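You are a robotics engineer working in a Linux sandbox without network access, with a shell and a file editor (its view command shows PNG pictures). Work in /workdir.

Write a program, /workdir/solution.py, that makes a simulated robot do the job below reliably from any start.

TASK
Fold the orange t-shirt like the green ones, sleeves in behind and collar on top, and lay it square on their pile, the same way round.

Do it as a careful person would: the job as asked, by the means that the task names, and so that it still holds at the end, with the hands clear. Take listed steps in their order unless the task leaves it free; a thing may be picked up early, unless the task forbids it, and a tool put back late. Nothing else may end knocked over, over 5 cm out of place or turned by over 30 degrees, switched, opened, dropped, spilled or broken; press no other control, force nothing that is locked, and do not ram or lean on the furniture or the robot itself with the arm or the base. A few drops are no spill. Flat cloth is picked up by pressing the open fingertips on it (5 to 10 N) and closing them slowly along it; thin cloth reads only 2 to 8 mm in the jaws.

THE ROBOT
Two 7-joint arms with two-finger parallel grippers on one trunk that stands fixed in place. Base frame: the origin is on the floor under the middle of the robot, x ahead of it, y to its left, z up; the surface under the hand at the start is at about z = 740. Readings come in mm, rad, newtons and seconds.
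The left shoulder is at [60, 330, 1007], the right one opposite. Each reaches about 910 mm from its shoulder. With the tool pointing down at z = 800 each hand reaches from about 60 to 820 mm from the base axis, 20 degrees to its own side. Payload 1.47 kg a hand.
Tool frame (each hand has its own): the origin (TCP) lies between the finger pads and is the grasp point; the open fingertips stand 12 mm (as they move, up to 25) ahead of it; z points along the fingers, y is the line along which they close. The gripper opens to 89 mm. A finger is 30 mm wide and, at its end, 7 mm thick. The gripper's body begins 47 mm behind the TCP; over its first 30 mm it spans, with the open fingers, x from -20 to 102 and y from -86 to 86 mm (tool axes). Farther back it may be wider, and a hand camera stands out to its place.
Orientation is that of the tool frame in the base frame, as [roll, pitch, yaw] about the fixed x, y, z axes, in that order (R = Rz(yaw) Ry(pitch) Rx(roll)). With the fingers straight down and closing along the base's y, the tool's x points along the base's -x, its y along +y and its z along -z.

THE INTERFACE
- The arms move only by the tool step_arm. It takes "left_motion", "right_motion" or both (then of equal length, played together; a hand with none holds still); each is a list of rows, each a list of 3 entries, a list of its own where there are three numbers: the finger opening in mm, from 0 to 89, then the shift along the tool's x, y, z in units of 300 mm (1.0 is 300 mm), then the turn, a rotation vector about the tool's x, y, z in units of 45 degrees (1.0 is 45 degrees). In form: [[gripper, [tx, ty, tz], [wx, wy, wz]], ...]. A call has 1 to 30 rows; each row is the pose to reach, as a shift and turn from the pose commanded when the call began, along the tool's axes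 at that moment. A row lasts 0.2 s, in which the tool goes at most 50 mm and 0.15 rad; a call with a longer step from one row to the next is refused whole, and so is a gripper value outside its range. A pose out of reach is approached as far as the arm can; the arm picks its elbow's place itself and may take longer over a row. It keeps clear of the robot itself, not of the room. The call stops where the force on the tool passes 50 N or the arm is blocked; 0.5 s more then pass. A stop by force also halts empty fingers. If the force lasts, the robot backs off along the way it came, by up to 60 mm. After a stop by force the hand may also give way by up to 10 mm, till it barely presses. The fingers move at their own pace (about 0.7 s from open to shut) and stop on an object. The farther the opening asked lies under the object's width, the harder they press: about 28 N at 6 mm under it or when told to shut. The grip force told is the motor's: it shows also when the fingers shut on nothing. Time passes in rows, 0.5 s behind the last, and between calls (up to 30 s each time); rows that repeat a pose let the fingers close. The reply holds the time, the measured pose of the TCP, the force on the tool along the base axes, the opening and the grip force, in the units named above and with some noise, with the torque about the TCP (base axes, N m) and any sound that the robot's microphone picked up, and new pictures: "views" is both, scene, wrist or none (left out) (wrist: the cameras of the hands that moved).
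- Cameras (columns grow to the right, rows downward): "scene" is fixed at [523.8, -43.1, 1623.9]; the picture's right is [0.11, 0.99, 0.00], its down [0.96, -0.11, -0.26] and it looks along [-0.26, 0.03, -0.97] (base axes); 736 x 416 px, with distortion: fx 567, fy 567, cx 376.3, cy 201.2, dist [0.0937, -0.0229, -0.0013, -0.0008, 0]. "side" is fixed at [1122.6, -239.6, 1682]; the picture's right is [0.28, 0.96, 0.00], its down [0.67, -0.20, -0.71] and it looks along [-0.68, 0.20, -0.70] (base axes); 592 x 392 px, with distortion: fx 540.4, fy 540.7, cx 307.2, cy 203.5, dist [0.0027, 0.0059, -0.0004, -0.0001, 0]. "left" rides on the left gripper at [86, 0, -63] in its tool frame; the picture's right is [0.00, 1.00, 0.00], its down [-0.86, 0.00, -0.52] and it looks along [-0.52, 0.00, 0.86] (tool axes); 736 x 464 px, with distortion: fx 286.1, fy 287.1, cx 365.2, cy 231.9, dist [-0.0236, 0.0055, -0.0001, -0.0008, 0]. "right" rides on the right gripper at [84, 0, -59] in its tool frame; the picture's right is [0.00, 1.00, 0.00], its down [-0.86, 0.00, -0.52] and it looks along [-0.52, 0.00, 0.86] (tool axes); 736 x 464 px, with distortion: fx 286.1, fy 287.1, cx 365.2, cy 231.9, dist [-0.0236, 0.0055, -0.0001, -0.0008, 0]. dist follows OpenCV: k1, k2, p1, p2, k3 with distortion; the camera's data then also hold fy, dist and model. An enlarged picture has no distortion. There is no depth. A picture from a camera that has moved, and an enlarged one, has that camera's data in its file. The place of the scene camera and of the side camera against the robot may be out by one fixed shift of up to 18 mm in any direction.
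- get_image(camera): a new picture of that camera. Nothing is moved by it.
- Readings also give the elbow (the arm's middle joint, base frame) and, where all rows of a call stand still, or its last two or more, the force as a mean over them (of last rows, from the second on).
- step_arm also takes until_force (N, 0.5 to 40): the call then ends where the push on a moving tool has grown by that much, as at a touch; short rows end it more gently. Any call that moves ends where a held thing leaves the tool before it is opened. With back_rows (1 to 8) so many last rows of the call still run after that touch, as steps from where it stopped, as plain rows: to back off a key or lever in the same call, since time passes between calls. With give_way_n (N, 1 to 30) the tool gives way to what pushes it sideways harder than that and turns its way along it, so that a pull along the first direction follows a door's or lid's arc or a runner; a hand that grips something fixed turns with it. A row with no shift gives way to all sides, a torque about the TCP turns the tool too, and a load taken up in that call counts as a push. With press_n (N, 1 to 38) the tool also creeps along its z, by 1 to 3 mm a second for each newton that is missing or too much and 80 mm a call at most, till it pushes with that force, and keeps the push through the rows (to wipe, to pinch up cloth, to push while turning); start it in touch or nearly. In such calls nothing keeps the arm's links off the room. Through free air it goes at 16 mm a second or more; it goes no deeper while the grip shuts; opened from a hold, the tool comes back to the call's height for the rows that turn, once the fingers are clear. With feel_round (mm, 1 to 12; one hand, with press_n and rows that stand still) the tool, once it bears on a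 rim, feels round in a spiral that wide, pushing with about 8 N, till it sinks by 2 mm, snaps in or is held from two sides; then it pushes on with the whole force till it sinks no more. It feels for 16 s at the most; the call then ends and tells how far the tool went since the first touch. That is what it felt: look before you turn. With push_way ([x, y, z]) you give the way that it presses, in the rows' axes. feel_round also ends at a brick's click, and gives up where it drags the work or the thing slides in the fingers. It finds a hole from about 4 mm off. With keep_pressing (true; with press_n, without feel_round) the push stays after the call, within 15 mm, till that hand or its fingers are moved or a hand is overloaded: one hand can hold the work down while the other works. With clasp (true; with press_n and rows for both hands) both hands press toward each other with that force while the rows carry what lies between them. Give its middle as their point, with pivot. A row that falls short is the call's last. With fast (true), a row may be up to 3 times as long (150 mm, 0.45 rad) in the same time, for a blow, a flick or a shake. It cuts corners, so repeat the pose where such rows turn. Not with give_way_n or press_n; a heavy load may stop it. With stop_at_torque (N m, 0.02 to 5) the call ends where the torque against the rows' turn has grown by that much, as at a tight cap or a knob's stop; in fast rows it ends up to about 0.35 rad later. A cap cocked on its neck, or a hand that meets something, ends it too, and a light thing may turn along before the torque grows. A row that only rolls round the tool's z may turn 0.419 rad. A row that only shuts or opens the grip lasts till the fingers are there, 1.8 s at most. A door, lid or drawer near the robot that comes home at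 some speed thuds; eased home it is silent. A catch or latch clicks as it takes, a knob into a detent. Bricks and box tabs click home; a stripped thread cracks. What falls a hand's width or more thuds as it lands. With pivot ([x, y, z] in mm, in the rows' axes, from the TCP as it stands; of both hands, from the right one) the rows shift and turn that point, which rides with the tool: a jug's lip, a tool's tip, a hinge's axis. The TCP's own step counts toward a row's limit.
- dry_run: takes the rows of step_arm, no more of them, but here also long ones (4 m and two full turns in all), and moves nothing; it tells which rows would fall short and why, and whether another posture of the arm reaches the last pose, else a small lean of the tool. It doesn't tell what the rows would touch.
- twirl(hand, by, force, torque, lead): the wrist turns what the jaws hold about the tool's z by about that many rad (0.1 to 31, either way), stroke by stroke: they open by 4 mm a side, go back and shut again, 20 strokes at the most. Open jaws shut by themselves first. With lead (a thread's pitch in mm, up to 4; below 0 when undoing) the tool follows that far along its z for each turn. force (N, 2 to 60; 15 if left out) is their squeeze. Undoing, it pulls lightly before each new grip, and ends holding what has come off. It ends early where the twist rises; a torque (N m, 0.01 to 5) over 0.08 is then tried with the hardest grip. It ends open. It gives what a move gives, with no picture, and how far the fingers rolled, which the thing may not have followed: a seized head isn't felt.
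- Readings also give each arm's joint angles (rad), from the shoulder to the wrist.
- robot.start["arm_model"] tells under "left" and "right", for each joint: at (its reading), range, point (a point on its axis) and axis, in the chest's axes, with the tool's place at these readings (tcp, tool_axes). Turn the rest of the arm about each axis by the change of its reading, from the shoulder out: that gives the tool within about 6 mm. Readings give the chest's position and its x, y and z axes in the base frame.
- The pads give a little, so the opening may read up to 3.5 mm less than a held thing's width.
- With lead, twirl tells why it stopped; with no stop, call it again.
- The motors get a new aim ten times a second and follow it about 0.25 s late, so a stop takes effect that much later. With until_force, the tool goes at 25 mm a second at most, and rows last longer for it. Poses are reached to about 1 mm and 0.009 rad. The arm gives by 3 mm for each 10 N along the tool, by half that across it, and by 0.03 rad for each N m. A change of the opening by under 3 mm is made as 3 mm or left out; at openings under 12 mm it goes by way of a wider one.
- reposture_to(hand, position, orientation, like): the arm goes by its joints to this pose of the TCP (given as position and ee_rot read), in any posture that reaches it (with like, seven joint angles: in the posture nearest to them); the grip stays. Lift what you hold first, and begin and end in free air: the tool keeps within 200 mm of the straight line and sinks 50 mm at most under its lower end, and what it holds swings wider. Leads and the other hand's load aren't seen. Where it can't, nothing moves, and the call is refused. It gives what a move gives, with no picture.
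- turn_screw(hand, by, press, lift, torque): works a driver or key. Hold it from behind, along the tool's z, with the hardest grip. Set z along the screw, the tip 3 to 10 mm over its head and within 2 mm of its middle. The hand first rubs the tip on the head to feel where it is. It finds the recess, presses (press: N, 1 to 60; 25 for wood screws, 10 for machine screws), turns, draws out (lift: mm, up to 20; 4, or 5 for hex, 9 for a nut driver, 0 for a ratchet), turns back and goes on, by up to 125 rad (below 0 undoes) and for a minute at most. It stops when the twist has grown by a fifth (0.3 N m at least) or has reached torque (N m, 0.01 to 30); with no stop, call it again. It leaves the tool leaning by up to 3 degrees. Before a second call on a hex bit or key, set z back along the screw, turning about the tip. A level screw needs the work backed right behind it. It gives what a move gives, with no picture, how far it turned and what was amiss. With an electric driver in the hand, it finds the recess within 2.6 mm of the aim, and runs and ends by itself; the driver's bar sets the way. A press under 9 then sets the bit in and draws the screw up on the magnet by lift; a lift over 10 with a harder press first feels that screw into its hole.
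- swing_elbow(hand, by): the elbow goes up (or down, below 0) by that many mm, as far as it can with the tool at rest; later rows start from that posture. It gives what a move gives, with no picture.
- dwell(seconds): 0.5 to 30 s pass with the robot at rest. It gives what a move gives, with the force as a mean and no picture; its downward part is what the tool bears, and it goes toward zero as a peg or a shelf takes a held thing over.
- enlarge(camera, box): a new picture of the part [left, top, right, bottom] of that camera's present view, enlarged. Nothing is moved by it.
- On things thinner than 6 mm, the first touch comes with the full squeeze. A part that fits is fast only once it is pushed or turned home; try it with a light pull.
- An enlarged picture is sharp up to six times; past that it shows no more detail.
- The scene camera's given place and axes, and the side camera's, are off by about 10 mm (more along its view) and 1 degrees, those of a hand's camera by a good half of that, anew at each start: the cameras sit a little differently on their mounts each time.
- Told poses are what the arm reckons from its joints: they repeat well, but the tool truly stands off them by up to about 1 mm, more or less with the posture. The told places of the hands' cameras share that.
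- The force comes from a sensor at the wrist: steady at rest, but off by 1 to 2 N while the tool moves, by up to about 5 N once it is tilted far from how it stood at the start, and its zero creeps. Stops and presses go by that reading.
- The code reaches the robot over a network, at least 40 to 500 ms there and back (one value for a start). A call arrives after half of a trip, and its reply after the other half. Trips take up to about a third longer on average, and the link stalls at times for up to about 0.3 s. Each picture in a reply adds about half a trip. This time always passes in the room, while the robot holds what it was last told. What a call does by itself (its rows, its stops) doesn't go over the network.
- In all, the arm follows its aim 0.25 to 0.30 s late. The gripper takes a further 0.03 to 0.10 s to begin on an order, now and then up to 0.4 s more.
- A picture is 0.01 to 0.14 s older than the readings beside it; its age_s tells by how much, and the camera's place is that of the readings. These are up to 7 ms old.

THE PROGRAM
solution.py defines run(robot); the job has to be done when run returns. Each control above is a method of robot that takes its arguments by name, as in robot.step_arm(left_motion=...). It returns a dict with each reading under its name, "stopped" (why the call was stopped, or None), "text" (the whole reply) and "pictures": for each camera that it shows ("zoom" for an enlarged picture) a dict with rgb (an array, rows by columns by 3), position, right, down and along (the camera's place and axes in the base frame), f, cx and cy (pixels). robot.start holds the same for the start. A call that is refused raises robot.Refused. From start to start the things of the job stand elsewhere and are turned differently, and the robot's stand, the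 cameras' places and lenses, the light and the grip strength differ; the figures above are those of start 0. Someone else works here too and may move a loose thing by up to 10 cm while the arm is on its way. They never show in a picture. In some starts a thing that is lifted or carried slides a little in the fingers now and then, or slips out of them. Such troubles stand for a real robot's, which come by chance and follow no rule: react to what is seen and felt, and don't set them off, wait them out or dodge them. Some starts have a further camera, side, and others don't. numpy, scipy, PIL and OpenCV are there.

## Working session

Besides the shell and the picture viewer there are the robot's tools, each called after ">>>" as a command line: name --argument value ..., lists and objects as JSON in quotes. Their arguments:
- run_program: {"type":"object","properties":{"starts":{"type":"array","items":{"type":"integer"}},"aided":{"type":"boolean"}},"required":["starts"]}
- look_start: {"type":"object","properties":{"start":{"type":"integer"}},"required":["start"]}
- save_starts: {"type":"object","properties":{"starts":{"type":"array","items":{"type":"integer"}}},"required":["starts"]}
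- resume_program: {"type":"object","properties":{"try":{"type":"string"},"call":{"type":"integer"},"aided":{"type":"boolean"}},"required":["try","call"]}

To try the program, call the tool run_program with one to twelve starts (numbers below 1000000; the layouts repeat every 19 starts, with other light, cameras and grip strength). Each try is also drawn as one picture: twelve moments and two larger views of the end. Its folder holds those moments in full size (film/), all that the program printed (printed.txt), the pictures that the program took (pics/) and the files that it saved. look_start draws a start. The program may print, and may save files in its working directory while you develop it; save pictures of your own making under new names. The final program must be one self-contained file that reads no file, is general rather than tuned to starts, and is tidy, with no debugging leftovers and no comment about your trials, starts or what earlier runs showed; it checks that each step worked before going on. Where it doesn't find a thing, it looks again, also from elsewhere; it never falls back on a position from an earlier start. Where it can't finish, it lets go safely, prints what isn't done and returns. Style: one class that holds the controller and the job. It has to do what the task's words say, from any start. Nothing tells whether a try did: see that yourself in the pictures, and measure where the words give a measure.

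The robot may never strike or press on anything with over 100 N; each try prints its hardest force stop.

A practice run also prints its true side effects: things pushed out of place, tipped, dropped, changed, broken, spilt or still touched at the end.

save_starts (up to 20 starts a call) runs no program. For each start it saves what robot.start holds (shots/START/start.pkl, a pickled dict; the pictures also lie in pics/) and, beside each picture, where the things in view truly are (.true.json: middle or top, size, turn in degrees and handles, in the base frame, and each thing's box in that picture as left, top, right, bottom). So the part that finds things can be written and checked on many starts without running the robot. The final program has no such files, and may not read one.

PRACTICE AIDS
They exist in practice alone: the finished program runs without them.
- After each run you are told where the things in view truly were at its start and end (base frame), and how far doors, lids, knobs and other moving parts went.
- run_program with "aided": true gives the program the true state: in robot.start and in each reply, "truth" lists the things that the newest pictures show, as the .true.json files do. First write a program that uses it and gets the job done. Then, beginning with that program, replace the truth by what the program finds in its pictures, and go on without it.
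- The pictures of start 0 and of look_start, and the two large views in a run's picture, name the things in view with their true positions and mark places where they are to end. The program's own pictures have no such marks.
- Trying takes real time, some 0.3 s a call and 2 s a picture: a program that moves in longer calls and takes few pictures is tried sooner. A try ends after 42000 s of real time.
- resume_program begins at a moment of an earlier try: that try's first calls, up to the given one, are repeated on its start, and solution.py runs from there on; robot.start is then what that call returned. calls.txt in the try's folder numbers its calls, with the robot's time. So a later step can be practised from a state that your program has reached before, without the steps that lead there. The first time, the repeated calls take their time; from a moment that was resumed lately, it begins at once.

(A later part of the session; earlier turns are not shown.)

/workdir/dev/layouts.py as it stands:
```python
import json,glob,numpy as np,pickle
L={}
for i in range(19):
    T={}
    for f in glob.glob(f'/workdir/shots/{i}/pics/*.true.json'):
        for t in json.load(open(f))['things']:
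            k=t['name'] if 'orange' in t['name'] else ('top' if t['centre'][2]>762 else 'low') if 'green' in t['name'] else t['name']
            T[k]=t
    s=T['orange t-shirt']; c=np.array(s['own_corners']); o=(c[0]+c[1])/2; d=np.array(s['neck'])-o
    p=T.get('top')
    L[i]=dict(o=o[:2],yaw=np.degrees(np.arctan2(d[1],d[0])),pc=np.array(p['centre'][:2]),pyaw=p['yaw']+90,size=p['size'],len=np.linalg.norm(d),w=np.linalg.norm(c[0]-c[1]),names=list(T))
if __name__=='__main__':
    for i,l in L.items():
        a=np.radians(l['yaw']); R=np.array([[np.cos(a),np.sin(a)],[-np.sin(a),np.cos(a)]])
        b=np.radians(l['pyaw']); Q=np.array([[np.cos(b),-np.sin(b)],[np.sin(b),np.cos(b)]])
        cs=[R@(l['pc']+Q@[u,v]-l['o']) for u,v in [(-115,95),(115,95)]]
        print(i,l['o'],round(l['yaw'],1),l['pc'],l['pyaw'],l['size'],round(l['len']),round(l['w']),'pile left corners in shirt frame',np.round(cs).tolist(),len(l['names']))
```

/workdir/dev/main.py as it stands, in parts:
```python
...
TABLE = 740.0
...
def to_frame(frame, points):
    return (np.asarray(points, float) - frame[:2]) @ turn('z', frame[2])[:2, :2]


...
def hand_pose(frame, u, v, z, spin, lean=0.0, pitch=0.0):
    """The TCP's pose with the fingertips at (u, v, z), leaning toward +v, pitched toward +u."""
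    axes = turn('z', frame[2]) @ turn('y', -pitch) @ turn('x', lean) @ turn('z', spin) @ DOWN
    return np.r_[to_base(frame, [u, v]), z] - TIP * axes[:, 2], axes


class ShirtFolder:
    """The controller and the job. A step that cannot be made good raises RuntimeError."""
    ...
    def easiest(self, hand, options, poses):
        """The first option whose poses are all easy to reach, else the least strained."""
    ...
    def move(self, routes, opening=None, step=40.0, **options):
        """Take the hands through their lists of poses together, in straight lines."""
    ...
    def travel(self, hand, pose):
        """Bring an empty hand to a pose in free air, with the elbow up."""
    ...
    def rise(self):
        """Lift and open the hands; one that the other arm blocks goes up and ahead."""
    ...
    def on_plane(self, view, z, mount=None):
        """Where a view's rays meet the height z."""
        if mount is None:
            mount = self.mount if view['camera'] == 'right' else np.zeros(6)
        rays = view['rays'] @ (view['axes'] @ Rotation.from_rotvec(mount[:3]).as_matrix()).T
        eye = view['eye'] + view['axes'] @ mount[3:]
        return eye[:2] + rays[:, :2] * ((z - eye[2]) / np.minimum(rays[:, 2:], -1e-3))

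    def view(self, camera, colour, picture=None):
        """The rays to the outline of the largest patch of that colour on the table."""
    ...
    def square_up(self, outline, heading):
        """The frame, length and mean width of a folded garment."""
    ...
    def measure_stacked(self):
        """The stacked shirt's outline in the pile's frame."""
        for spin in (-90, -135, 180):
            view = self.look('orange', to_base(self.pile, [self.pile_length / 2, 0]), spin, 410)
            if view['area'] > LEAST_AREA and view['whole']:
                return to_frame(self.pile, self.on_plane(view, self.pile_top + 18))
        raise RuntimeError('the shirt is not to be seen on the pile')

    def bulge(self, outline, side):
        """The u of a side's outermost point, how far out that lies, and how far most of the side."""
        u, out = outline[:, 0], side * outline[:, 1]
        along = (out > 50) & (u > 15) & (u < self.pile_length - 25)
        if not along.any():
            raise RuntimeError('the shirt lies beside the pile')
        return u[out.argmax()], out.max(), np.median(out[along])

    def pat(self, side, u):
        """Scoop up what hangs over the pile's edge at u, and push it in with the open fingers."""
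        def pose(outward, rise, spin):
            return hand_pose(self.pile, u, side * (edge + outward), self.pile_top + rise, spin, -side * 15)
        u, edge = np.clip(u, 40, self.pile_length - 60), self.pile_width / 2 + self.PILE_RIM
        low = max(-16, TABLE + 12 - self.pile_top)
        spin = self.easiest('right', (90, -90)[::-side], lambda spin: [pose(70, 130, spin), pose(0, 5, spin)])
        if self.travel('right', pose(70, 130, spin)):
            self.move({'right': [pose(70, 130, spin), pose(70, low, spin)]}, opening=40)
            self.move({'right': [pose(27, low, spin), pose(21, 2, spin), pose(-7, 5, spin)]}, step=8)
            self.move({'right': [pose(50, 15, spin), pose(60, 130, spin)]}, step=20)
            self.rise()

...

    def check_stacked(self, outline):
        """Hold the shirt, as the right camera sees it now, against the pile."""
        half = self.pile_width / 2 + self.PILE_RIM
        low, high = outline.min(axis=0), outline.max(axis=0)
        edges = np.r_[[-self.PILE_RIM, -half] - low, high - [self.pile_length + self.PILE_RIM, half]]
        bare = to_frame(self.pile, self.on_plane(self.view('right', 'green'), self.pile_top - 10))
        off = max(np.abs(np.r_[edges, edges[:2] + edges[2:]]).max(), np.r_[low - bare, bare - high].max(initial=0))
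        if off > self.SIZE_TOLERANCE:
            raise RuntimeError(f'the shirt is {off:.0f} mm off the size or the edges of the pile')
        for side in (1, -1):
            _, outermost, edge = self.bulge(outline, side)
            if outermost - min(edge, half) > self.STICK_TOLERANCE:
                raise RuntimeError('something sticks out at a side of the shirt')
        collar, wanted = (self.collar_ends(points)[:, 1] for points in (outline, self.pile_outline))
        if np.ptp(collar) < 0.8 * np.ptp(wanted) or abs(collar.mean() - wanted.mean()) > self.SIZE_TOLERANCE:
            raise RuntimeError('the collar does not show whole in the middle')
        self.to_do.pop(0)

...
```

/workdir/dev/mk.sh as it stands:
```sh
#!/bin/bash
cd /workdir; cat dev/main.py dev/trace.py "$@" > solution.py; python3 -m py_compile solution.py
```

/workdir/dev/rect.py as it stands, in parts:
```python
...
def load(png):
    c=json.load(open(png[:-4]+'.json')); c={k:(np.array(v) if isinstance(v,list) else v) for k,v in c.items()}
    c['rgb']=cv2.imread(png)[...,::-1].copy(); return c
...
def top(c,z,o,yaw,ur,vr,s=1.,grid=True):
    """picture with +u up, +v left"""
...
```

>>> run_program --starts '[70300,70301,70302,70303,70304,70305,70306,70307,70308,70309,70310,70311]'

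```text
start 70300: the program ran to its end; ended at 191 s after 75 calls; force stops 0; side effects: none; picture: runs/027_start70300/film.png
truly, at the start (base frame, mm): orange t-shirt middle [495.0, -47.0, 742.0], its own corners (two of the hem, then the upper outer ends) [[257.0, 111.0, 742.0], [270.0, -222.0, 742.0], [620.0, -294.0, 743.0], [600.0, 210.0, 743.0]], the middle of its top edge [698.0, -39.0, 742.0], 100% lying open; folded green t-shirt middle [347.0, -464.0, 771.0], turned -89.0 degrees; folded green t-shirt middle [357.0, -460.0, 750.0], turned -92.0 degrees
truly, at the end (base frame, mm): orange t-shirt middle [335.0, -464.0, 799.0], its own corners (two of the hem, then the upper outer ends) [[388.0, -433.0, 783.0], [426.0, -479.0, 787.0], [398.0, -420.0, 809.0], [382.0, -469.0, 806.0]], the middle of its top edge [448.0, -470.0, 783.0], 27% lying open; folded green t-shirt middle [347.0, -464.0, 771.0], turned -89.0 degrees; folded green t-shirt middle [357.0, -460.0, 750.0], turned -92.0 degrees
The orange shirt lies folded on the pile.

start 70301: the program ran to its end; ended at 171 s after 77 calls; force stops 0; side effects: none; picture: runs/027_start70301/film.png
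truly, at the start (base frame, mm): orange t-shirt middle [507.0, 124.0, 742.0], its own corners (two of the hem, then the upper outer ends) [[257.0, 261.0, 742.0], [297.0, -69.0, 742.0], [651.0, -113.0, 743.0], [589.0, 388.0, 743.0]], the middle of its top edge [708.0, 148.0, 742.0], 100% lying open; folded green t-shirt middle [430.0, -374.0, 771.0], turned -109.0 degrees; folded green t-shirt middle [439.0, -372.0, 750.0], turned -111.0 degrees
truly, at the end (base frame, mm): orange t-shirt middle [418.0, -370.0, 797.0], its own corners (two of the hem, then the upper outer ends) [[498.0, -345.0, 791.0], [485.0, -437.0, 783.0], [487.0, -353.0, 794.0], [476.0, -421.0, 800.0]], the middle of its top edge [528.0, -408.0, 783.0], 28% lying open; folded green t-shirt middle [430.0, -374.0, 771.0], turned -109.0 degrees; folded green t-shirt middle [439.0, -372.0, 750.0], turned -111.0 degrees
The orange shirt lies folded on the pile.

start 70302: the program ran to its end; ended at 163 s after 75 calls; force stops 0; side effects: none; picture: runs/027_start70302/film.png
truly, at the start (base frame, mm): orange t-shirt middle [498.0, 30.0, 742.0], its own corners (two of the hem, then the upper outer ends) [[285.0, 220.0, 742.0], [250.0, -111.0, 742.0], [586.0, -233.0, 743.0], [639.0, 269.0, 743.0]], the middle of its top edge [700.0, 9.0, 742.0], 100% lying open; folded green t-shirt middle [386.0, -438.0, 771.0], turned -79.0 degrees; folded green t-shirt middle [397.0, -426.0, 750.0], turned -81.0 degrees
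truly, at the end (base frame, mm): orange t-shirt middle [379.0, -436.0, 798.0], its own corners (two of the hem, then the upper outer ends) [[452.0, -380.0, 791.0], [466.0, -471.0, 783.0], [422.0, -414.0, 798.0], [459.0, -432.0, 794.0]], the middle of its top edge [487.0, -406.0, 783.0], 28% lying open; folded green t-shirt middle [386.0, -438.0, 771.0], turned -79.0 degrees; folded green t-shirt middle [397.0, -426.0, 750.0], turned -81.0 degrees
The orange shirt lies folded on the pile.

start 70303: the program ran to its end; ended at 251 s after 98 calls; force stops 0; side effects: none; picture: runs/027_start70303/film.png
truly, at the start (base frame, mm): orange t-shirt middle [460.0, -63.0, 742.0], its own corners (two of the hem, then the upper outer ends) [[222.0, 94.0, 742.0], [236.0, -239.0, 742.0], [586.0, -310.0, 743.0], [564.0, 195.0, 743.0]], the middle of its top edge [663.0, -54.0, 742.0], 100% lying open; folded green t-shirt middle [417.0, -433.0, 771.0], turned -109.0 degrees; folded green t-shirt middle [426.0, -431.0, 750.0], turned -112.0 degrees
truly, at the end (base frame, mm): orange t-shirt middle [413.0, -429.0, 796.0], its own corners (two of the hem, then the upper outer ends) [[524.0, -388.0, 784.0], [486.0, -524.0, 790.0], [483.0, -424.0, 792.0], [455.0, -454.0, 786.0]], the middle of its top edge [519.0, -471.0, 783.0], 28% lying open; folded green t-shirt middle [417.0, -433.0, 771.0], turned -109.0 degrees; folded green t-shirt middle [426.0, -431.0, 750.0], turned -112.0 degrees
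The orange shirt lies folded on the pile.

start 70304: the program ran to its end; ended at 160 s after 77 calls; force stops 0; side effects: none; picture: runs/027_start70304/film.png
truly, at the start (base frame, mm): orange t-shirt middle [478.0, 26.0, 742.0], its own corners (two of the hem, then the upper outer ends) [[229.0, 164.0, 742.0], [268.0, -167.0, 742.0], [622.0, -211.0, 743.0], [562.0, 290.0, 742.0]], the middle of its top edge [680.0, 50.0, 742.0], 100% lying open; folded green t-shirt middle [405.0, -422.0, 771.0], turned -104.0 degrees; folded green t-shirt middle [414.0, -422.0, 750.0], turned -106.0 degrees
truly, at the end (base frame, mm): orange t-shirt middle [397.0, -421.0, 796.0], its own corners (two of the hem, then the upper outer ends) [[482.0, -410.0, 784.0], [455.0, -488.0, 785.0], [474.0, -402.0, 798.0], [453.0, -469.0, 786.0]], the middle of its top edge [512.0, -447.0, 783.0], 29% lying open; folded green t-shirt middle [405.0, -422.0, 771.0], turned -104.0 degrees; folded green t-shirt middle [414.0, -422.0, 750.0], turned -106.0 degrees
The orange shirt lies folded on the pile.

start 70305: the program ran to its end; ended at 209 s after 93 calls; force stops 0; side effects: none; picture: runs/027_start70305/film.png
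truly, at the start (base frame, mm): orange t-shirt middle [469.0, 1.0, 742.0], its own corners (two of the hem, then the upper outer ends) [[222.0, 143.0, 742.0], [256.0, -188.0, 742.0], [609.0, -239.0, 743.0], [558.0, 263.0, 743.0]], the middle of its top edge [671.0, 21.0, 742.0], 100% lying open; folded green t-shirt middle [442.0, -404.0, 771.0], turned -104.0 degrees; folded green t-shirt middle [452.0, -405.0, 750.0], turned -107.0 degrees
truly, at the end (base frame, mm): orange t-shirt middle [436.0, -397.0, 796.0], its own corners (two of the hem, then the upper outer ends) [[528.0, -359.0, 783.0], [498.0, -467.0, 785.0], [506.0, -370.0, 802.0], [494.0, -406.0, 784.0]], the middle of its top edge [549.0, -428.0, 783.0], 29% lying open; folded green t-shirt middle [442.0, -404.0, 771.0], turned -104.0 degrees; folded green t-shirt middle [452.0, -405.0, 750.0], turned -107.0 degrees
Stopped: something sticks out at a side of the shirt. Not done: lay it square on the pile.

start 70306: the program ran to its end; ended at 194 s after 77 calls; force stops 0; side effects: none; picture: runs/027_start70306/film.png
truly, at the start (base frame, mm): orange t-shirt middle [481.0, 5.0, 742.0], its own corners (two of the hem, then the upper outer ends) [[224.0, 128.0, 742.0], [282.0, -199.0, 742.0], [638.0, -223.0, 743.0], [549.0, 273.0, 743.0]], the middle of its top edge [681.0, 41.0, 742.0], 100% lying open; folded green t-shirt middle [375.0, -467.0, 771.0], turned -87.0 degrees; folded green t-shirt middle [387.0, -462.0, 750.0], turned -90.0 degrees
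truly, at the end (base frame, mm): orange t-shirt middle [367.0, -467.0, 799.0], its own corners (two of the hem, then the upper outer ends) [[415.0, -438.0, 783.0], [462.0, -526.0, 786.0], [426.0, -450.0, 807.0], [430.0, -443.0, 810.0]], the middle of its top edge [479.0, -461.0, 783.0], 27% lying open; folded green t-shirt middle [375.0, -467.0, 771.0], turned -87.0 degrees; folded green t-shirt middle [387.0, -462.0, 750.0], turned -90.0 degrees
The orange shirt lies folded on the pile.

start 70307: the program ran to its end; ended at 184 s after 84 calls; force stops 0; side effects: none; picture: runs/027_start70307/film.png
truly, at the start (base frame, mm): orange t-shirt middle [470.0, 41.0, 742.0], its own corners (two of the hem, then the upper outer ends) [[230.0, 195.0, 742.0], [248.0, -137.0, 742.0], [598.0, -205.0, 743.0], [571.0, 299.0, 743.0]], the middle of its top edge [673.0, 52.0, 742.0], 100% lying open; folded green t-shirt middle [387.0, -375.0, 771.0], turned -80.0 degrees; folded green t-shirt middle [398.0, -363.0, 750.0], turned -83.0 degrees
truly, at the end (base frame, mm): orange t-shirt middle [378.0, -371.0, 798.0], its own corners (two of the hem, then the upper outer ends) [[436.0, -332.0, 785.0], [459.0, -357.0, 789.0], [418.0, -328.0, 796.0], [457.0, -390.0, 805.0]], the middle of its top edge [490.0, -353.0, 783.0], 27% lying open; folded green t-shirt middle [387.0, -375.0, 771.0], turned -80.0 degrees; folded green t-shirt middle [398.0, -363.0, 750.0], turned -83.0 degrees
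The orange shirt lies folded on the pile.

start 70308: the program ran to its end; ended at 208 s after 98 calls; force stops 0; side effects: none; picture: runs/027_start70308/film.png
truly, at the start (base frame, mm): orange t-shirt middle [453.0, 33.0, 742.0], its own corners (two of the hem, then the upper outer ends) [[205.0, 174.0, 742.0], [241.0, -157.0, 742.0], [594.0, -206.0, 743.0], [540.0, 296.0, 743.0]], the middle of its top edge [655.0, 54.0, 742.0], 100% lying open; folded green t-shirt middle [445.0, -378.0, 771.0], turned -116.0 degrees; folded green t-shirt middle [454.0, -373.0, 750.0], turned -119.0 degrees
truly, at the end (base frame, mm): orange t-shirt middle [443.0, -379.0, 796.0], its own corners (two of the hem, then the upper outer ends) [[550.0, -360.0, 800.0], [510.0, -462.0, 785.0], [506.0, -389.0, 787.0], [493.0, -434.0, 800.0]], the middle of its top edge [545.0, -418.0, 783.0], 28% lying open; folded green t-shirt middle [445.0, -378.0, 771.0], turned -116.0 degrees; folded green t-shirt middle [454.0, -373.0, 750.0], turned -119.0 degrees
The orange shirt lies folded on the pile.

start 70309: the program ran to its end; ended at 192 s after 75 calls; force stops 0; side effects: none; picture: runs/027_start70309/film.png
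truly, at the start (base frame, mm): orange t-shirt middle [483.0, 163.0, 742.0], its own corners (two of the hem, then the upper outer ends) [[240.0, 313.0, 742.0], [264.0, -20.0, 742.0], [616.0, -80.0, 743.0], [579.0, 423.0, 743.0]], the middle of its top edge [685.0, 178.0, 742.0], 100% lying open; folded green t-shirt middle [433.0, -343.0, 771.0], turned -109.0 degrees; folded green t-shirt middle [442.0, -341.0, 750.0], turned -111.0 degrees
truly, at the end (base frame, mm): orange t-shirt middle [425.0, -344.0, 796.0], its own corners (two of the hem, then the upper outer ends) [[524.0, -320.0, 787.0], [505.0, -397.0, 787.0], [475.0, -339.0, 793.0], [475.0, -397.0, 804.0]], the middle of its top edge [533.0, -383.0, 783.0], 29% lying open; folded green t-shirt middle [433.0, -343.0, 771.0], turned -109.0 degrees; folded green t-shirt middle [442.0, -341.0, 750.0], turned -111.0 degrees
The orange shirt lies folded on the pile.

start 70310: the program ran to its end; ended at 171 s after 77 calls; force stops 0; side effects: none; picture: runs/027_start70310/film.png
truly, at the start (base frame, mm): orange t-shirt middle [505.0, 73.0, 742.0], its own corners (two of the hem, then the upper outer ends) [[278.0, 245.0, 742.0], [269.0, -87.0, 742.0], [613.0, -182.0, 743.0], [626.0, 322.0, 743.0]], the middle of its top edge [708.0, 68.0, 742.0], 100% lying open; folded green t-shirt middle [344.0, -434.0, 771.0], turned -91.0 degrees; folded green t-shirt middle [354.0, -432.0, 750.0], turned -93.0 degrees
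truly, at the end (base frame, mm): orange t-shirt middle [331.0, -435.0, 795.0], its own corners (two of the hem, then the upper outer ends) [[397.0, -383.0, 787.0], [421.0, -474.0, 783.0], [392.0, -407.0, 789.0], [390.0, -477.0, 807.0]], the middle of its top edge [448.0, -431.0, 783.0], 29% lying open; folded green t-shirt middle [344.0, -434.0, 771.0], turned -91.0 degrees; folded green t-shirt middle [354.0, -432.0, 750.0], turned -93.0 degrees
The orange shirt lies folded on the pile.

start 70311: the program ran to its end; ended at 180 s after 84 calls; force stops 0; side effects: none; picture: runs/027_start70311/film.png
truly, at the start (base frame, mm): orange t-shirt middle [482.0, 44.0, 742.0], its own corners (two of the hem, then the upper outer ends) [[267.0, 230.0, 742.0], [236.0, -101.0, 742.0], [574.0, -218.0, 743.0], [619.0, 285.0, 743.0]], the middle of its top edge [684.0, 25.0, 742.0], 100% lying open; folded green t-shirt middle [400.0, -414.0, 771.0], turned -116.0 degrees; folded green t-shirt middle [408.0, -409.0, 750.0], turned -118.0 degrees
truly, at the end (base frame, mm): orange t-shirt middle [391.0, -414.0, 796.0], its own corners (two of the hem, then the upper outer ends) [[475.0, -402.0, 785.0], [442.0, -497.0, 783.0], [461.0, -414.0, 790.0], [438.0, -472.0, 806.0]], the middle of its top edge [500.0, -461.0, 783.0], 29% lying open; folded green t-shirt middle [400.0, -414.0, 771.0], turned -116.0 degrees; folded green t-shirt middle [409.0, -409.0, 750.0], turned -118.0 degrees
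The orange shirt lies folded on the pile.
```

```bash
cd /workdir/dev && python3 verify.py 027
```

```text
027_start70300 size 181x227 edges near -0 far -2 left -8 right -0 stick 1 7 collar -11 w101 The orange shirt lies folded on the pile.
027_start70301 size 194x231 edges near 2 far -0 left 2 right 3 stick 4 7 collar -5 w102 The orange shirt lies folded on the pile.
027_start70302 size 198x230 edges near -1 far 3 left 6 right 2 stick 9 6 collar 10 w98 The orange shirt lies folded on the pile.
027_start70303 size 199x228 edges near -3 far 2 left 8 right 2 stick 8 9 collar -4 w100 The orange shirt lies folded on the pile.
027_start70304 size 196x232 edges near -0 far 3 left 1 right 6 stick 8 8 collar -2 w103 The orange shirt lies folded on the pile.
027_start70305 size 205x230 edges near -2 far 4 left 16 right -0 stick 10 3 collar 0 w101 Stopped: something sticks out at a side of the shirt. Not do
027_start70306 size 184x226 edges near -2 far -0 left -1 right -4 stick 6 3 collar -1 w94 The orange shirt lies folded on the pile.
027_start70307 size 187x226 edges near -3 far 1 left 3 right -5 stick 4 5 collar 3 w100 The orange shirt lies folded on the pile.
027_start70308 size 199x226 edges near -6 far 3 left 4 right 6 stick 9 6 collar 3 w102 The orange shirt lies folded on the pile.
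027_start70309 size 189x228 edges near -3 far 2 left -4 right 4 stick 4 6 collar -8 w101 The orange shirt lies folded on the pile.
027_start70310 size 198x231 edges near 1 far 0 left 4 right 5 stick 8 8 collar -1 w99 The orange shirt lies folded on the pile.
027_start70311 size 190x232 edges near -1 far 5 left -3 right 4 stick 7 3 collar -3 w99 The orange shirt lies folded on the pile.
```

View /workdir/viz/a.png

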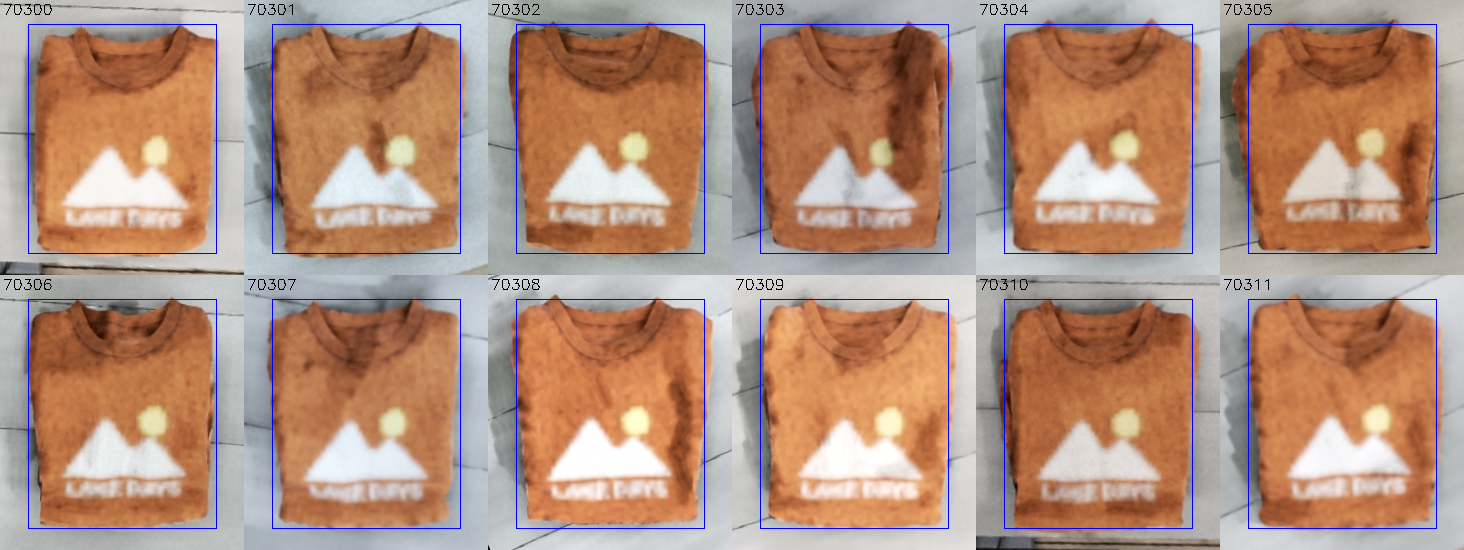

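```bash
cd /workdir/dev && cat > seq.py <<'E'
from off4 import *
import cv2
from layouts import L
rows=[]
for d in sys.argv[1:]:
    d='/workdir/runs/'+d
    s=ShirtFolder(R); s.pile_top=781.; C=[rect.load(f) for f in sorted(glob.glob(d+'/pics/*_right.png'))]
    l=L[int(d.split('start')[-1])%19]
    near=[c for c in C if np.linalg.norm(c['position'][:2]-l['pc'])<45 and c['position'][2]>1050]
    G=[w for w in (s.view('right','green',c) for c in near) if w['whole'] and w['area']>30000]
    s.pile,s.pile_length,s.pile_width=s.square_up(s.on_plane(G[-1],771),l['pyaw']); t=[]
    for c in near:
        w=s.view('right','orange',c)
        if w['area']<30000 or np.linalg.norm(w['middle']-l['pc'])>60: continue
        o=to_frame(s.pile,s.on_plane(w,799))
        print(d[-5:],' '.join('%.0f/%.0f'%(q.max(),q.min()) for q in (o[np.abs(o[:,0]-u)<6,1] for u in (25,60,100,140,170,195))),[np.round(s.bulge(o,k)).tolist() for k in (1,-1)])
        b=rect.top(c,799,s.pile[:2],s.pile[2],(-25,250),(-125,125),1,grid=False); cv2.rectangle(b,(125-94,250-226),(125+94,250+3),(255,0,0),1); t.append(b)
    rows+=t[:-1]
cv2.imwrite('/workdir/viz/a.png',np.hstack(rows[:7]))
E
mv seq.py pats.py; python3 pats.py 027_start70305 027_start70303 027_start70308 027_start70307 027_start70311
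```

```text
70305 88/-86 96/-88 105/-93 114/-94 116/-93 112/-92 [[165.0, 116.0, 105.0], [148.0, 94.0, 91.0]]
70305 88/-85 95/-87 103/-92 109/-94 111/-93 104/-92 [[157.0, 112.0, 102.0], [163.0, 94.0, 91.0]]
70305 87/-85 95/-88 102/-93 108/-95 109/-93 102/-93 [[155.0, 111.0, 101.0], [144.0, 95.0, 92.0]]
70305 88/-86 95/-88 102/-92 108/-95 110/-93 102/-93 [[156.0, 111.0, 101.0], [145.0, 95.0, 92.0]]
70303 86/-83 91/-86 100/-91 108/-94 109/-101 103/-101 [[154.0, 111.0, 99.0], [184.0, 103.0, 91.0]]
70303 85/-84 90/-87 96/-91 103/-95 105/-102 101/-101 [[162.0, 105.0, 95.0], [182.0, 103.0, 90.0]]
70303 85/-83 90/-86 96/-89 103/-90 105/-97 100/-97 [[165.0, 105.0, 96.0], [183.0, 97.0, 88.0]]
70303 85/-84 90/-86 95/-89 100/-90 103/-98 98/-95 [[166.0, 103.0, 95.0], [174.0, 98.0, 88.0]]
70303 85/-84 90/-86 96/-89 100/-90 103/-97 98/-97 [[168.0, 103.0, 94.0], [182.0, 98.0, 88.0]]
70308 84/-88 89/-90 94/-95 102/-101 109/-105 109/-103 [[188.0, 109.0, 94.0], [167.0, 105.0, 95.0]]
70308 84/-88 88/-91 92/-96 97/-101 102/-105 102/-104 [[177.0, 102.0, 92.0], [168.0, 105.0, 96.0]]
70308 84/-88 89/-90 92/-96 97/-99 103/-102 102/-102 [[174.0, 103.0, 92.0], [203.0, 102.0, 96.0]]
70308 84/-88 89/-90 92/-96 95/-99 100/-102 100/-101 [[176.0, 100.0, 92.0], [175.0, 102.0, 96.0]]
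70308 84/-88 89/-90 91/-96 95/-98 100/-102 100/-102 [[176.0, 100.0, 91.0], [204.0, 102.0, 96.0]]
70307 84/-81 89/-86 97/-84 104/-86 106/-88 103/-89 [[169.0, 106.0, 97.0], [209.0, 89.0, 85.0]]
70307 85/-82 88/-85 95/-85 96/-88 99/-90 97/-90 [[161.0, 99.0, 94.0], [207.0, 91.0, 85.0]]
70307 86/-81 88/-85 94/-85 96/-88 98/-90 97/-90 [[161.0, 99.0, 94.0], [207.0, 90.0, 85.0]]
70311 82/-90 85/-96 87/-101 92/-104 93/-104 92/-101 [[172.0, 93.0, 87.0], [146.0, 104.0, 100.0]]
70311 82/-90 85/-95 87/-99 92/-101 93/-99 93/-97 [[166.0, 93.0, 87.0], [148.0, 101.0, 97.0]]
70311 82/-90 85/-96 87/-99 92/-100 93/-98 93/-96 [[166.0, 93.0, 87.0], [139.0, 100.0, 97.0]]
```

View /workdir/viz/a.png

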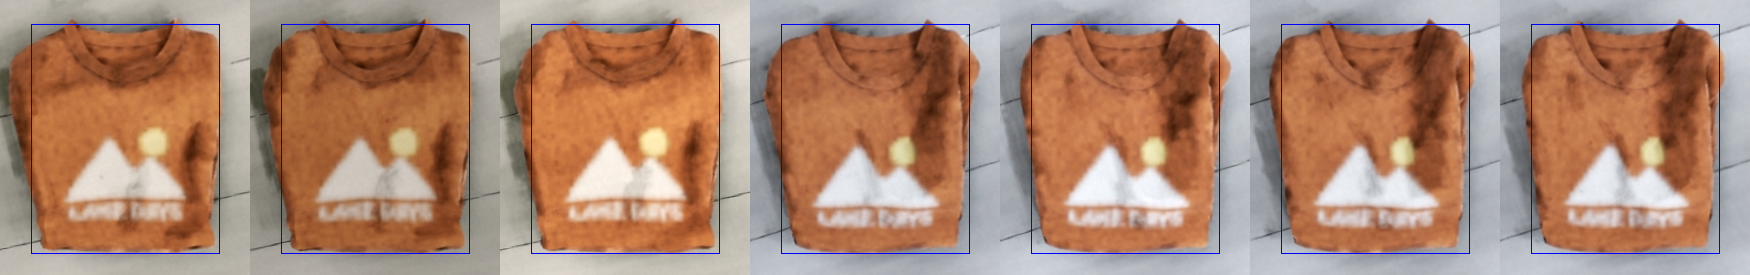

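```bash
cd /workdir && cp dev/main.py dev/main_027.py && python3 - <<'E'
p='dev/main.py'; s=open(p).read()
a=s.index('    def pat(self'); b=s.index('    def check_stacked(self')
s=s[:a]+'''    def pat(self, side, u, scoop):
        """Push a side in at u with the open fingers; a scoop first lifts what hangs over the edge."""
        def pose(outward, rise, spin):
            return hand_pose(self.pile, u, side * (edge + outward), self.pile_top + rise, spin, -side * 15)
        u, edge = np.clip(u, 40, self.pile_length - 60), self.pile_width / 2 + self.PILE_RIM
        low = max(-16, TABLE + 12 - self.pile_top) if scoop else 7
        stroke = [(27, low), (21, 2), (-7, 5)] if scoop else [(-7, low)]
        spin = self.easiest('right', (90, -90)[::-side], lambda spin: [pose(70, 130, spin), pose(0, low, spin)])
        if self.travel('right', pose(70, 130, spin)):
            self.move({'right': [pose(70, 130, spin), pose(70, low, spin)]}, opening=40 if scoop else 50)
            self.move({'right': [pose(*point, spin) for point in stroke]}, step=9)
            self.move({'right': [pose(50, 15, spin), pose(60, 130, spin)]}, step=20)
            self.rise()

    def tidy(self):
        """Pat in what bulges at the sides."""
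        half = self.pile_width / 2 + self.PILE_RIM
        outline = self.measure_stacked()
        for scoop in (False, True, False):
            for side in (1, -1):
                u, outermost, edge = self.bulge(outline, side)
                if outermost > np.clip(edge + 11, half + 3, half + 9):
                    self.pat(side, u, scoop)
                    outline = self.measure_stacked()
        self.check_stacked(outline)

'''+s[b:]
open(p,'w').write(s)
E
cp dev/main.py solution.py; python3 -m py_compile solution.py; python3 -c "print([(n,n%19) for n in [70312,70313,70314,70315,70316,70317,70318,70322,70324,70327,70343,70325]])"
```

```text
[(70312, 12), (70313, 13), (70314, 14), (70315, 15), (70316, 16), (70317, 17), (70318, 18), (70322, 3), (70324, 5), (70327, 8), (70343, 5), (70325, 6)]
```

>>> run_program --starts '[70312,70313,70314,70315,70316,70317,70318,70322,70324,70327,70343,70325]'

```text
start 70312: the program ran to its end; ended at 187 s after 75 calls; force stops 0; side effects: none; picture: runs/028_start70312/film.png
truly, at the start (base frame, mm): orange t-shirt middle [518.0, 140.0, 742.0], its own corners (two of the hem, then the upper outer ends) [[251.0, 240.0, 742.0], [338.0, -82.0, 742.0], [694.0, -74.0, 743.0], [562.0, 413.0, 743.0]], the middle of its top edge [714.0, 193.0, 742.0], 100% lying open; folded green t-shirt middle [383.0, -262.0, 771.0], turned -101.0 degrees; folded green t-shirt middle [393.0, -264.0, 750.0], turned -104.0 degrees
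truly, at the end (base frame, mm): orange t-shirt middle [375.0, -264.0, 796.0], its own corners (two of the hem, then the upper outer ends) [[452.0, -206.0, 787.0], [449.0, -337.0, 788.0], [438.0, -249.0, 787.0], [439.0, -298.0, 798.0]], the middle of its top edge [489.0, -295.0, 783.0], 30% lying open; folded green t-shirt middle [383.0, -263.0, 771.0], turned -101.0 degrees; folded green t-shirt middle [393.0, -264.0, 750.0], turned -104.0 degrees
The orange shirt lies folded on the pile.

start 70313: the program ran to its end; ended at 193 s after 84 calls; force stops 0; side effects: none; picture: runs/028_start70313/film.png
truly, at the start (base frame, mm): orange t-shirt middle [549.0, 81.0, 742.0], its own corners (two of the hem, then the upper outer ends) [[299.0, 217.0, 742.0], [340.0, -113.0, 742.0], [693.0, -155.0, 742.0], [632.0, 345.0, 743.0]], the middle of its top edge [750.0, 106.0, 742.0], 100% lying open; folded green t-shirt middle [542.0, -356.0, 771.0], turned -73.0 degrees; folded green t-shirt middle [552.0, -345.0, 750.0], turned -76.0 degrees
truly, at the end (base frame, mm): orange t-shirt middle [534.0, -356.0, 798.0], its own corners (two of the hem, then the upper outer ends) [[574.0, -312.0, 783.0], [621.0, -356.0, 783.0], [579.0, -314.0, 794.0], [611.0, -371.0, 795.0]], the middle of its top edge [645.0, -316.0, 783.0], 28% lying open; folded green t-shirt middle [542.0, -356.0, 771.0], turned -73.0 degrees; folded green t-shirt middle [552.0, -345.0, 750.0], turned -76.0 degrees
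The orange shirt lies folded on the pile.

start 70314: the program ran to its end; ended at 192 s after 77 calls; force stops 0; side effects: none; picture: runs/028_start70314/film.png
truly, at the start (base frame, mm): orange t-shirt middle [491.0, 65.0, 742.0], its own corners (two of the hem, then the upper outer ends) [[232.0, 185.0, 742.0], [295.0, -142.0, 742.0], [651.0, -161.0, 743.0], [556.0, 335.0, 743.0]], the middle of its top edge [690.0, 103.0, 742.0], 100% lying open; folded green t-shirt middle [403.0, -360.0, 771.0], turned -101.0 degrees; folded green t-shirt middle [413.0, -362.0, 750.0], turned -103.0 degrees
truly, at the end (base frame, mm): orange t-shirt middle [391.0, -356.0, 799.0], its own corners (two of the hem, then the upper outer ends) [[449.0, -346.0, 783.0], [464.0, -384.0, 788.0], [445.0, -343.0, 801.0], [465.0, -383.0, 803.0]], the middle of its top edge [507.0, -369.0, 783.0], 27% lying open; folded green t-shirt middle [403.0, -360.0, 771.0], turned -101.0 degrees; folded green t-shirt middle [413.0, -362.0, 750.0], turned -103.0 degrees
The orange shirt lies folded on the pile.

start 70315: the program ran to its end; ended at 260 s after 103 calls; force stops 0; side effects: none; picture: runs/028_start70315/film.png
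truly, at the start (base frame, mm): orange t-shirt middle [472.0, -11.0, 742.0], its own corners (two of the hem, then the upper outer ends) [[225.0, 131.0, 742.0], [259.0, -200.0, 742.0], [612.0, -251.0, 743.0], [561.0, 251.0, 743.0]], the middle of its top edge [674.0, 9.0, 742.0], 100% lying open; folded green t-shirt middle [418.0, -399.0, 771.0], turned -54.0 degrees; folded green t-shirt middle [422.0, -393.0, 750.0], turned -57.0 degrees
truly, at the end (base frame, mm): orange t-shirt middle [416.0, -400.0, 796.0], its own corners (two of the hem, then the upper outer ends) [[455.0, -313.0, 788.0], [509.0, -377.0, 797.0], [480.0, -357.0, 786.0], [466.0, -356.0, 796.0]], the middle of its top edge [507.0, -335.0, 783.0], 28% lying open; folded green t-shirt middle [418.0, -399.0, 771.0], turned -54.0 degrees; folded green t-shirt middle [422.0, -393.0, 750.0], turned -57.0 degrees
The orange shirt lies folded on the pile.

start 70316: the program ran to its end; ended at 180 s after 82 calls; force stops 0; side effects: none; picture: runs/028_start70316/film.png
truly, at the start (base frame, mm): orange t-shirt middle [491.0, -56.0, 742.0], its own corners (two of the hem, then the upper outer ends) [[243.0, 84.0, 742.0], [279.0, -247.0, 742.0], [633.0, -294.0, 743.0], [577.0, 207.0, 743.0]], the middle of its top edge [693.0, -34.0, 742.0], 100% lying open; folded green t-shirt middle [375.0, -366.0, 771.0], turned -90.0 degrees; folded green t-shirt middle [385.0, -363.0, 750.0], turned -93.0 degrees
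truly, at the end (base frame, mm): orange t-shirt middle [364.0, -362.0, 798.0], its own corners (two of the hem, then the upper outer ends) [[445.0, -316.0, 783.0], [432.0, -389.0, 798.0], [430.0, -333.0, 804.0], [418.0, -375.0, 786.0]], the middle of its top edge [479.0, -365.0, 783.0], 27% lying open; folded green t-shirt middle [375.0, -366.0, 771.0], turned -90.0 degrees; folded green t-shirt middle [385.0, -363.0, 750.0], turned -93.0 degrees
The orange shirt lies folded on the pile.

start 70317: the program ran to its end; ended at 161 s after 77 calls; force stops 0; side effects: none; picture: runs/028_start70317/film.png
truly, at the start (base frame, mm): orange t-shirt middle [495.0, 32.0, 742.0], its own corners (two of the hem, then the upper outer ends) [[283.0, 222.0, 742.0], [247.0, -109.0, 742.0], [582.0, -232.0, 743.0], [636.0, 270.0, 743.0]], the middle of its top edge [697.0, 10.0, 742.0], 100% lying open; folded green t-shirt middle [392.0, -405.0, 771.0], turned -79.0 degrees; folded green t-shirt middle [403.0, -393.0, 750.0], turned -82.0 degrees
truly, at the end (base frame, mm): orange t-shirt middle [382.0, -404.0, 798.0], its own corners (two of the hem, then the upper outer ends) [[463.0, -341.0, 786.0], [464.0, -397.0, 793.0], [426.0, -383.0, 793.0], [451.0, -437.0, 810.0]], the middle of its top edge [486.0, -378.0, 783.0], 26% lying open; folded green t-shirt middle [392.0, -405.0, 771.0], turned -79.0 degrees; folded green t-shirt middle [403.0, -393.0, 750.0], turned -82.0 degrees
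The orange shirt lies folded on the pile.

start 70318: the program ran to its end; ended at 174 s after 77 calls; force stops 0; side effects: none; picture: runs/028_start70318/film.png
truly, at the start (base frame, mm): orange t-shirt middle [482.0, 45.0, 742.0], its own corners (two of the hem, then the upper outer ends) [[253.0, 214.0, 742.0], [249.0, -119.0, 742.0], [594.0, -209.0, 743.0], [600.0, 296.0, 743.0]], the middle of its top edge [685.0, 42.0, 742.0], 100% lying open; folded green t-shirt middle [401.0, -374.0, 771.0], turned -99.0 degrees; folded green t-shirt middle [411.0, -377.0, 750.0], turned -102.0 degrees
truly, at the end (base frame, mm): orange t-shirt middle [392.0, -371.0, 799.0], its own corners (two of the hem, then the upper outer ends) [[464.0, -345.0, 785.0], [472.0, -391.0, 790.0], [444.0, -341.0, 799.0], [466.0, -401.0, 793.0]], the middle of its top edge [509.0, -388.0, 783.0], 28% lying open; folded green t-shirt middle [401.0, -374.0, 771.0], turned -99.0 degrees; folded green t-shirt middle [411.0, -377.0, 750.0], turned -102.0 degrees
The orange shirt lies folded on the pile.

start 70322: the program ran to its end; ended at 172 s after 75 calls; force stops 0; side effects: none; picture: runs/028_start70322/film.png
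truly, at the start (base frame, mm): orange t-shirt middle [460.0, -63.0, 742.0], its own corners (two of the hem, then the upper outer ends) [[222.0, 94.0, 742.0], [236.0, -239.0, 742.0], [586.0, -310.0, 743.0], [564.0, 195.0, 743.0]], the middle of its top edge [663.0, -54.0, 742.0], 100% lying open; folded green t-shirt middle [417.0, -433.0, 771.0], turned -109.0 degrees; folded green t-shirt middle [426.0, -431.0, 750.0], turned -112.0 degrees
truly, at the end (base frame, mm): orange t-shirt middle [410.0, -431.0, 798.0], its own corners (two of the hem, then the upper outer ends) [[481.0, -426.0, 787.0], [485.0, -488.0, 788.0], [491.0, -426.0, 805.0], [463.0, -446.0, 811.0]], the middle of its top edge [513.0, -471.0, 783.0], 27% lying open; folded green t-shirt middle [417.0, -433.0, 771.0], turned -109.0 degrees; folded green t-shirt middle [426.0, -431.0, 750.0], turned -112.0 degrees
The orange shirt lies folded on the pile.

start 70324: the program ran to its end; ended at 187 s after 84 calls; force stops 0; side effects: none; picture: runs/028_start70324/film.png
truly, at the start (base frame, mm): orange t-shirt middle [469.0, 1.0, 742.0], its own corners (two of the hem, then the upper outer ends) [[222.0, 143.0, 742.0], [256.0, -188.0, 742.0], [609.0, -239.0, 743.0], [558.0, 263.0, 743.0]], the middle of its top edge [671.0, 21.0, 742.0], 100% lying open; folded green t-shirt middle [442.0, -404.0, 771.0], turned -104.0 degrees; folded green t-shirt middle [452.0, -405.0, 750.0], turned -107.0 degrees
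truly, at the end (base frame, mm): orange t-shirt middle [441.0, -403.0, 796.0], its own corners (two of the hem, then the upper outer ends) [[531.0, -379.0, 790.0], [517.0, -455.0, 795.0], [519.0, -395.0, 801.0], [490.0, -420.0, 792.0]], the middle of its top edge [553.0, -435.0, 782.0], 29% lying open; folded green t-shirt middle [442.0, -404.0, 771.0], turned -104.0 degrees; folded green t-shirt middle [452.0, -405.0, 750.0], turned -107.0 degrees
The orange shirt lies folded on the pile.

start 70327: the program ran to its end; ended at 178 s after 77 calls; force stops 0; side effects: none; picture: runs/028_start70327/film.png
truly, at the start (base frame, mm): orange t-shirt middle [453.0, 33.0, 742.0], its own corners (two of the hem, then the upper outer ends) [[205.0, 174.0, 742.0], [241.0, -157.0, 742.0], [594.0, -206.0, 743.0], [540.0, 296.0, 743.0]], the middle of its top edge [655.0, 54.0, 742.0], 100% lying open; folded green t-shirt middle [445.0, -377.0, 771.0], turned -116.0 degrees; folded green t-shirt middle [454.0, -373.0, 750.0], turned -118.0 degrees
truly, at the end (base frame, mm): orange t-shirt middle [437.0, -371.0, 800.0], its own corners (two of the hem, then the upper outer ends) [[552.0, -354.0, 791.0], [488.0, -418.0, 794.0], [480.0, -369.0, 801.0], [494.0, -409.0, 799.0]], the middle of its top edge [542.0, -419.0, 783.0], 27% lying open; folded green t-shirt middle [445.0, -377.0, 771.0], turned -116.0 degrees; folded green t-shirt middle [454.0, -373.0, 750.0], turned -118.0 degrees
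The orange shirt lies folded on the pile.

start 70343: the program ran to its end; ended at 214 s after 91 calls; force stops 0; side effects: none; picture: runs/028_start70343/film.png
truly, at the start (base frame, mm): orange t-shirt middle [469.0, 1.0, 742.0], its own corners (two of the hem, then the upper outer ends) [[222.0, 143.0, 742.0], [256.0, -188.0, 742.0], [609.0, -239.0, 743.0], [558.0, 263.0, 743.0]], the middle of its top edge [671.0, 21.0, 742.0], 100% lying open; folded green t-shirt middle [442.0, -404.0, 771.0], turned -104.0 degrees; folded green t-shirt middle [452.0, -405.0, 750.0], turned -107.0 degrees
truly, at the end (base frame, mm): orange t-shirt middle [439.0, -404.0, 796.0], its own corners (two of the hem, then the upper outer ends) [[540.0, -336.0, 792.0], [516.0, -449.0, 790.0], [514.0, -390.0, 796.0], [499.0, -426.0, 792.0]], the middle of its top edge [549.0, -437.0, 783.0], 28% lying open; folded green t-shirt middle [442.0, -404.0, 771.0], turned -104.0 degrees; folded green t-shirt middle [452.0, -405.0, 750.0], turned -107.0 degrees
The orange shirt lies folded on the pile.

start 70325: the program ran to its end; ended at 182 s after 82 calls; force stops 0; side effects: none; picture: runs/028_start70325/film.png
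truly, at the start (base frame, mm): orange t-shirt middle [481.0, 5.0, 742.0], its own corners (two of the hem, then the upper outer ends) [[224.0, 129.0, 742.0], [282.0, -199.0, 742.0], [638.0, -223.0, 743.0], [549.0, 274.0, 743.0]], the middle of its top edge [681.0, 41.0, 742.0], 100% lying open; folded green t-shirt middle [376.0, -467.0, 771.0], turned -87.0 degrees; folded green t-shirt middle [387.0, -461.0, 750.0], turned -90.0 degrees
truly, at the end (base frame, mm): orange t-shirt middle [362.0, -463.0, 801.0], its own corners (two of the hem, then the upper outer ends) [[437.0, -401.0, 783.0], [469.0, -507.0, 792.0], [418.0, -413.0, 810.0], [411.0, -456.0, 798.0]], the middle of its top edge [461.0, -461.0, 788.0], 26% lying open; folded green t-shirt middle [376.0, -467.0, 771.0], turned -87.0 degrees; folded green t-shirt middle [387.0, -462.0, 750.0], turned -90.0 degrees
The orange shirt lies folded on the pile.
```

```bash
cd /workdir/dev && python3 verify.py 028
```

```text
028_start70312 size 200x237 edges near 1 far 7 left 4 right 7 stick 8 4 collar -16 w100 The orange shirt lies folded on the pile.
028_start70313 size 192x231 edges near -4 far 5 left 7 right -4 stick 9 5 collar 8 w99 The orange shirt lies folded on the pile.
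028_start70314 size 190x230 edges near -0 far 1 left 5 right -4 stick 9 4 collar 7 w99 The orange shirt lies folded on the pile.
028_start70315 size 189x231 edges near -6 far 8 left 3 right -3 stick 7 4 collar 0 w94 The orange shirt lies folded on the pile.
028_start70316 size 189x230 edges near 0 far 1 left 5 right -4 stick 6 5 collar -3 w97 The orange shirt lies folded on the pile.
028_start70317 size 182x223 edges near -3 far -3 left 2 right -9 stick 9 2 collar 9 w93 The orange shirt lies folded on the pile.
028_start70318 size 190x231 edges near -0 far 2 left 3 right -2 stick 9 6 collar 1 w101 The orange shirt lies folded on the pile.
028_start70322 size 188x227 edges near -3 far 1 left -2 right 1 stick 8 6 collar -8 w95 The orange shirt lies folded on the pile.
028_start70324 size 192x233 edges near -4 far 8 left 1 right 2 stick 5 5 collar -5 w97 The orange shirt lies folded on the pile.
028_start70325 size 189x229 edges near 6 far -5 left 1 right -1 stick 5 5 collar -5 w91 The orange shirt lies folded on the pile.
028_start70327 size 190x232 edges near 0 far 3 left 5 right -4 stick 9 4 collar 2 w100 The orange shirt lies folded on the pile.
028_start70343 size 200x231 edges near -5 far 7 left 7 right 4 stick 12 9 collar -8 w101 The orange shirt lies folded on the pile.
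```

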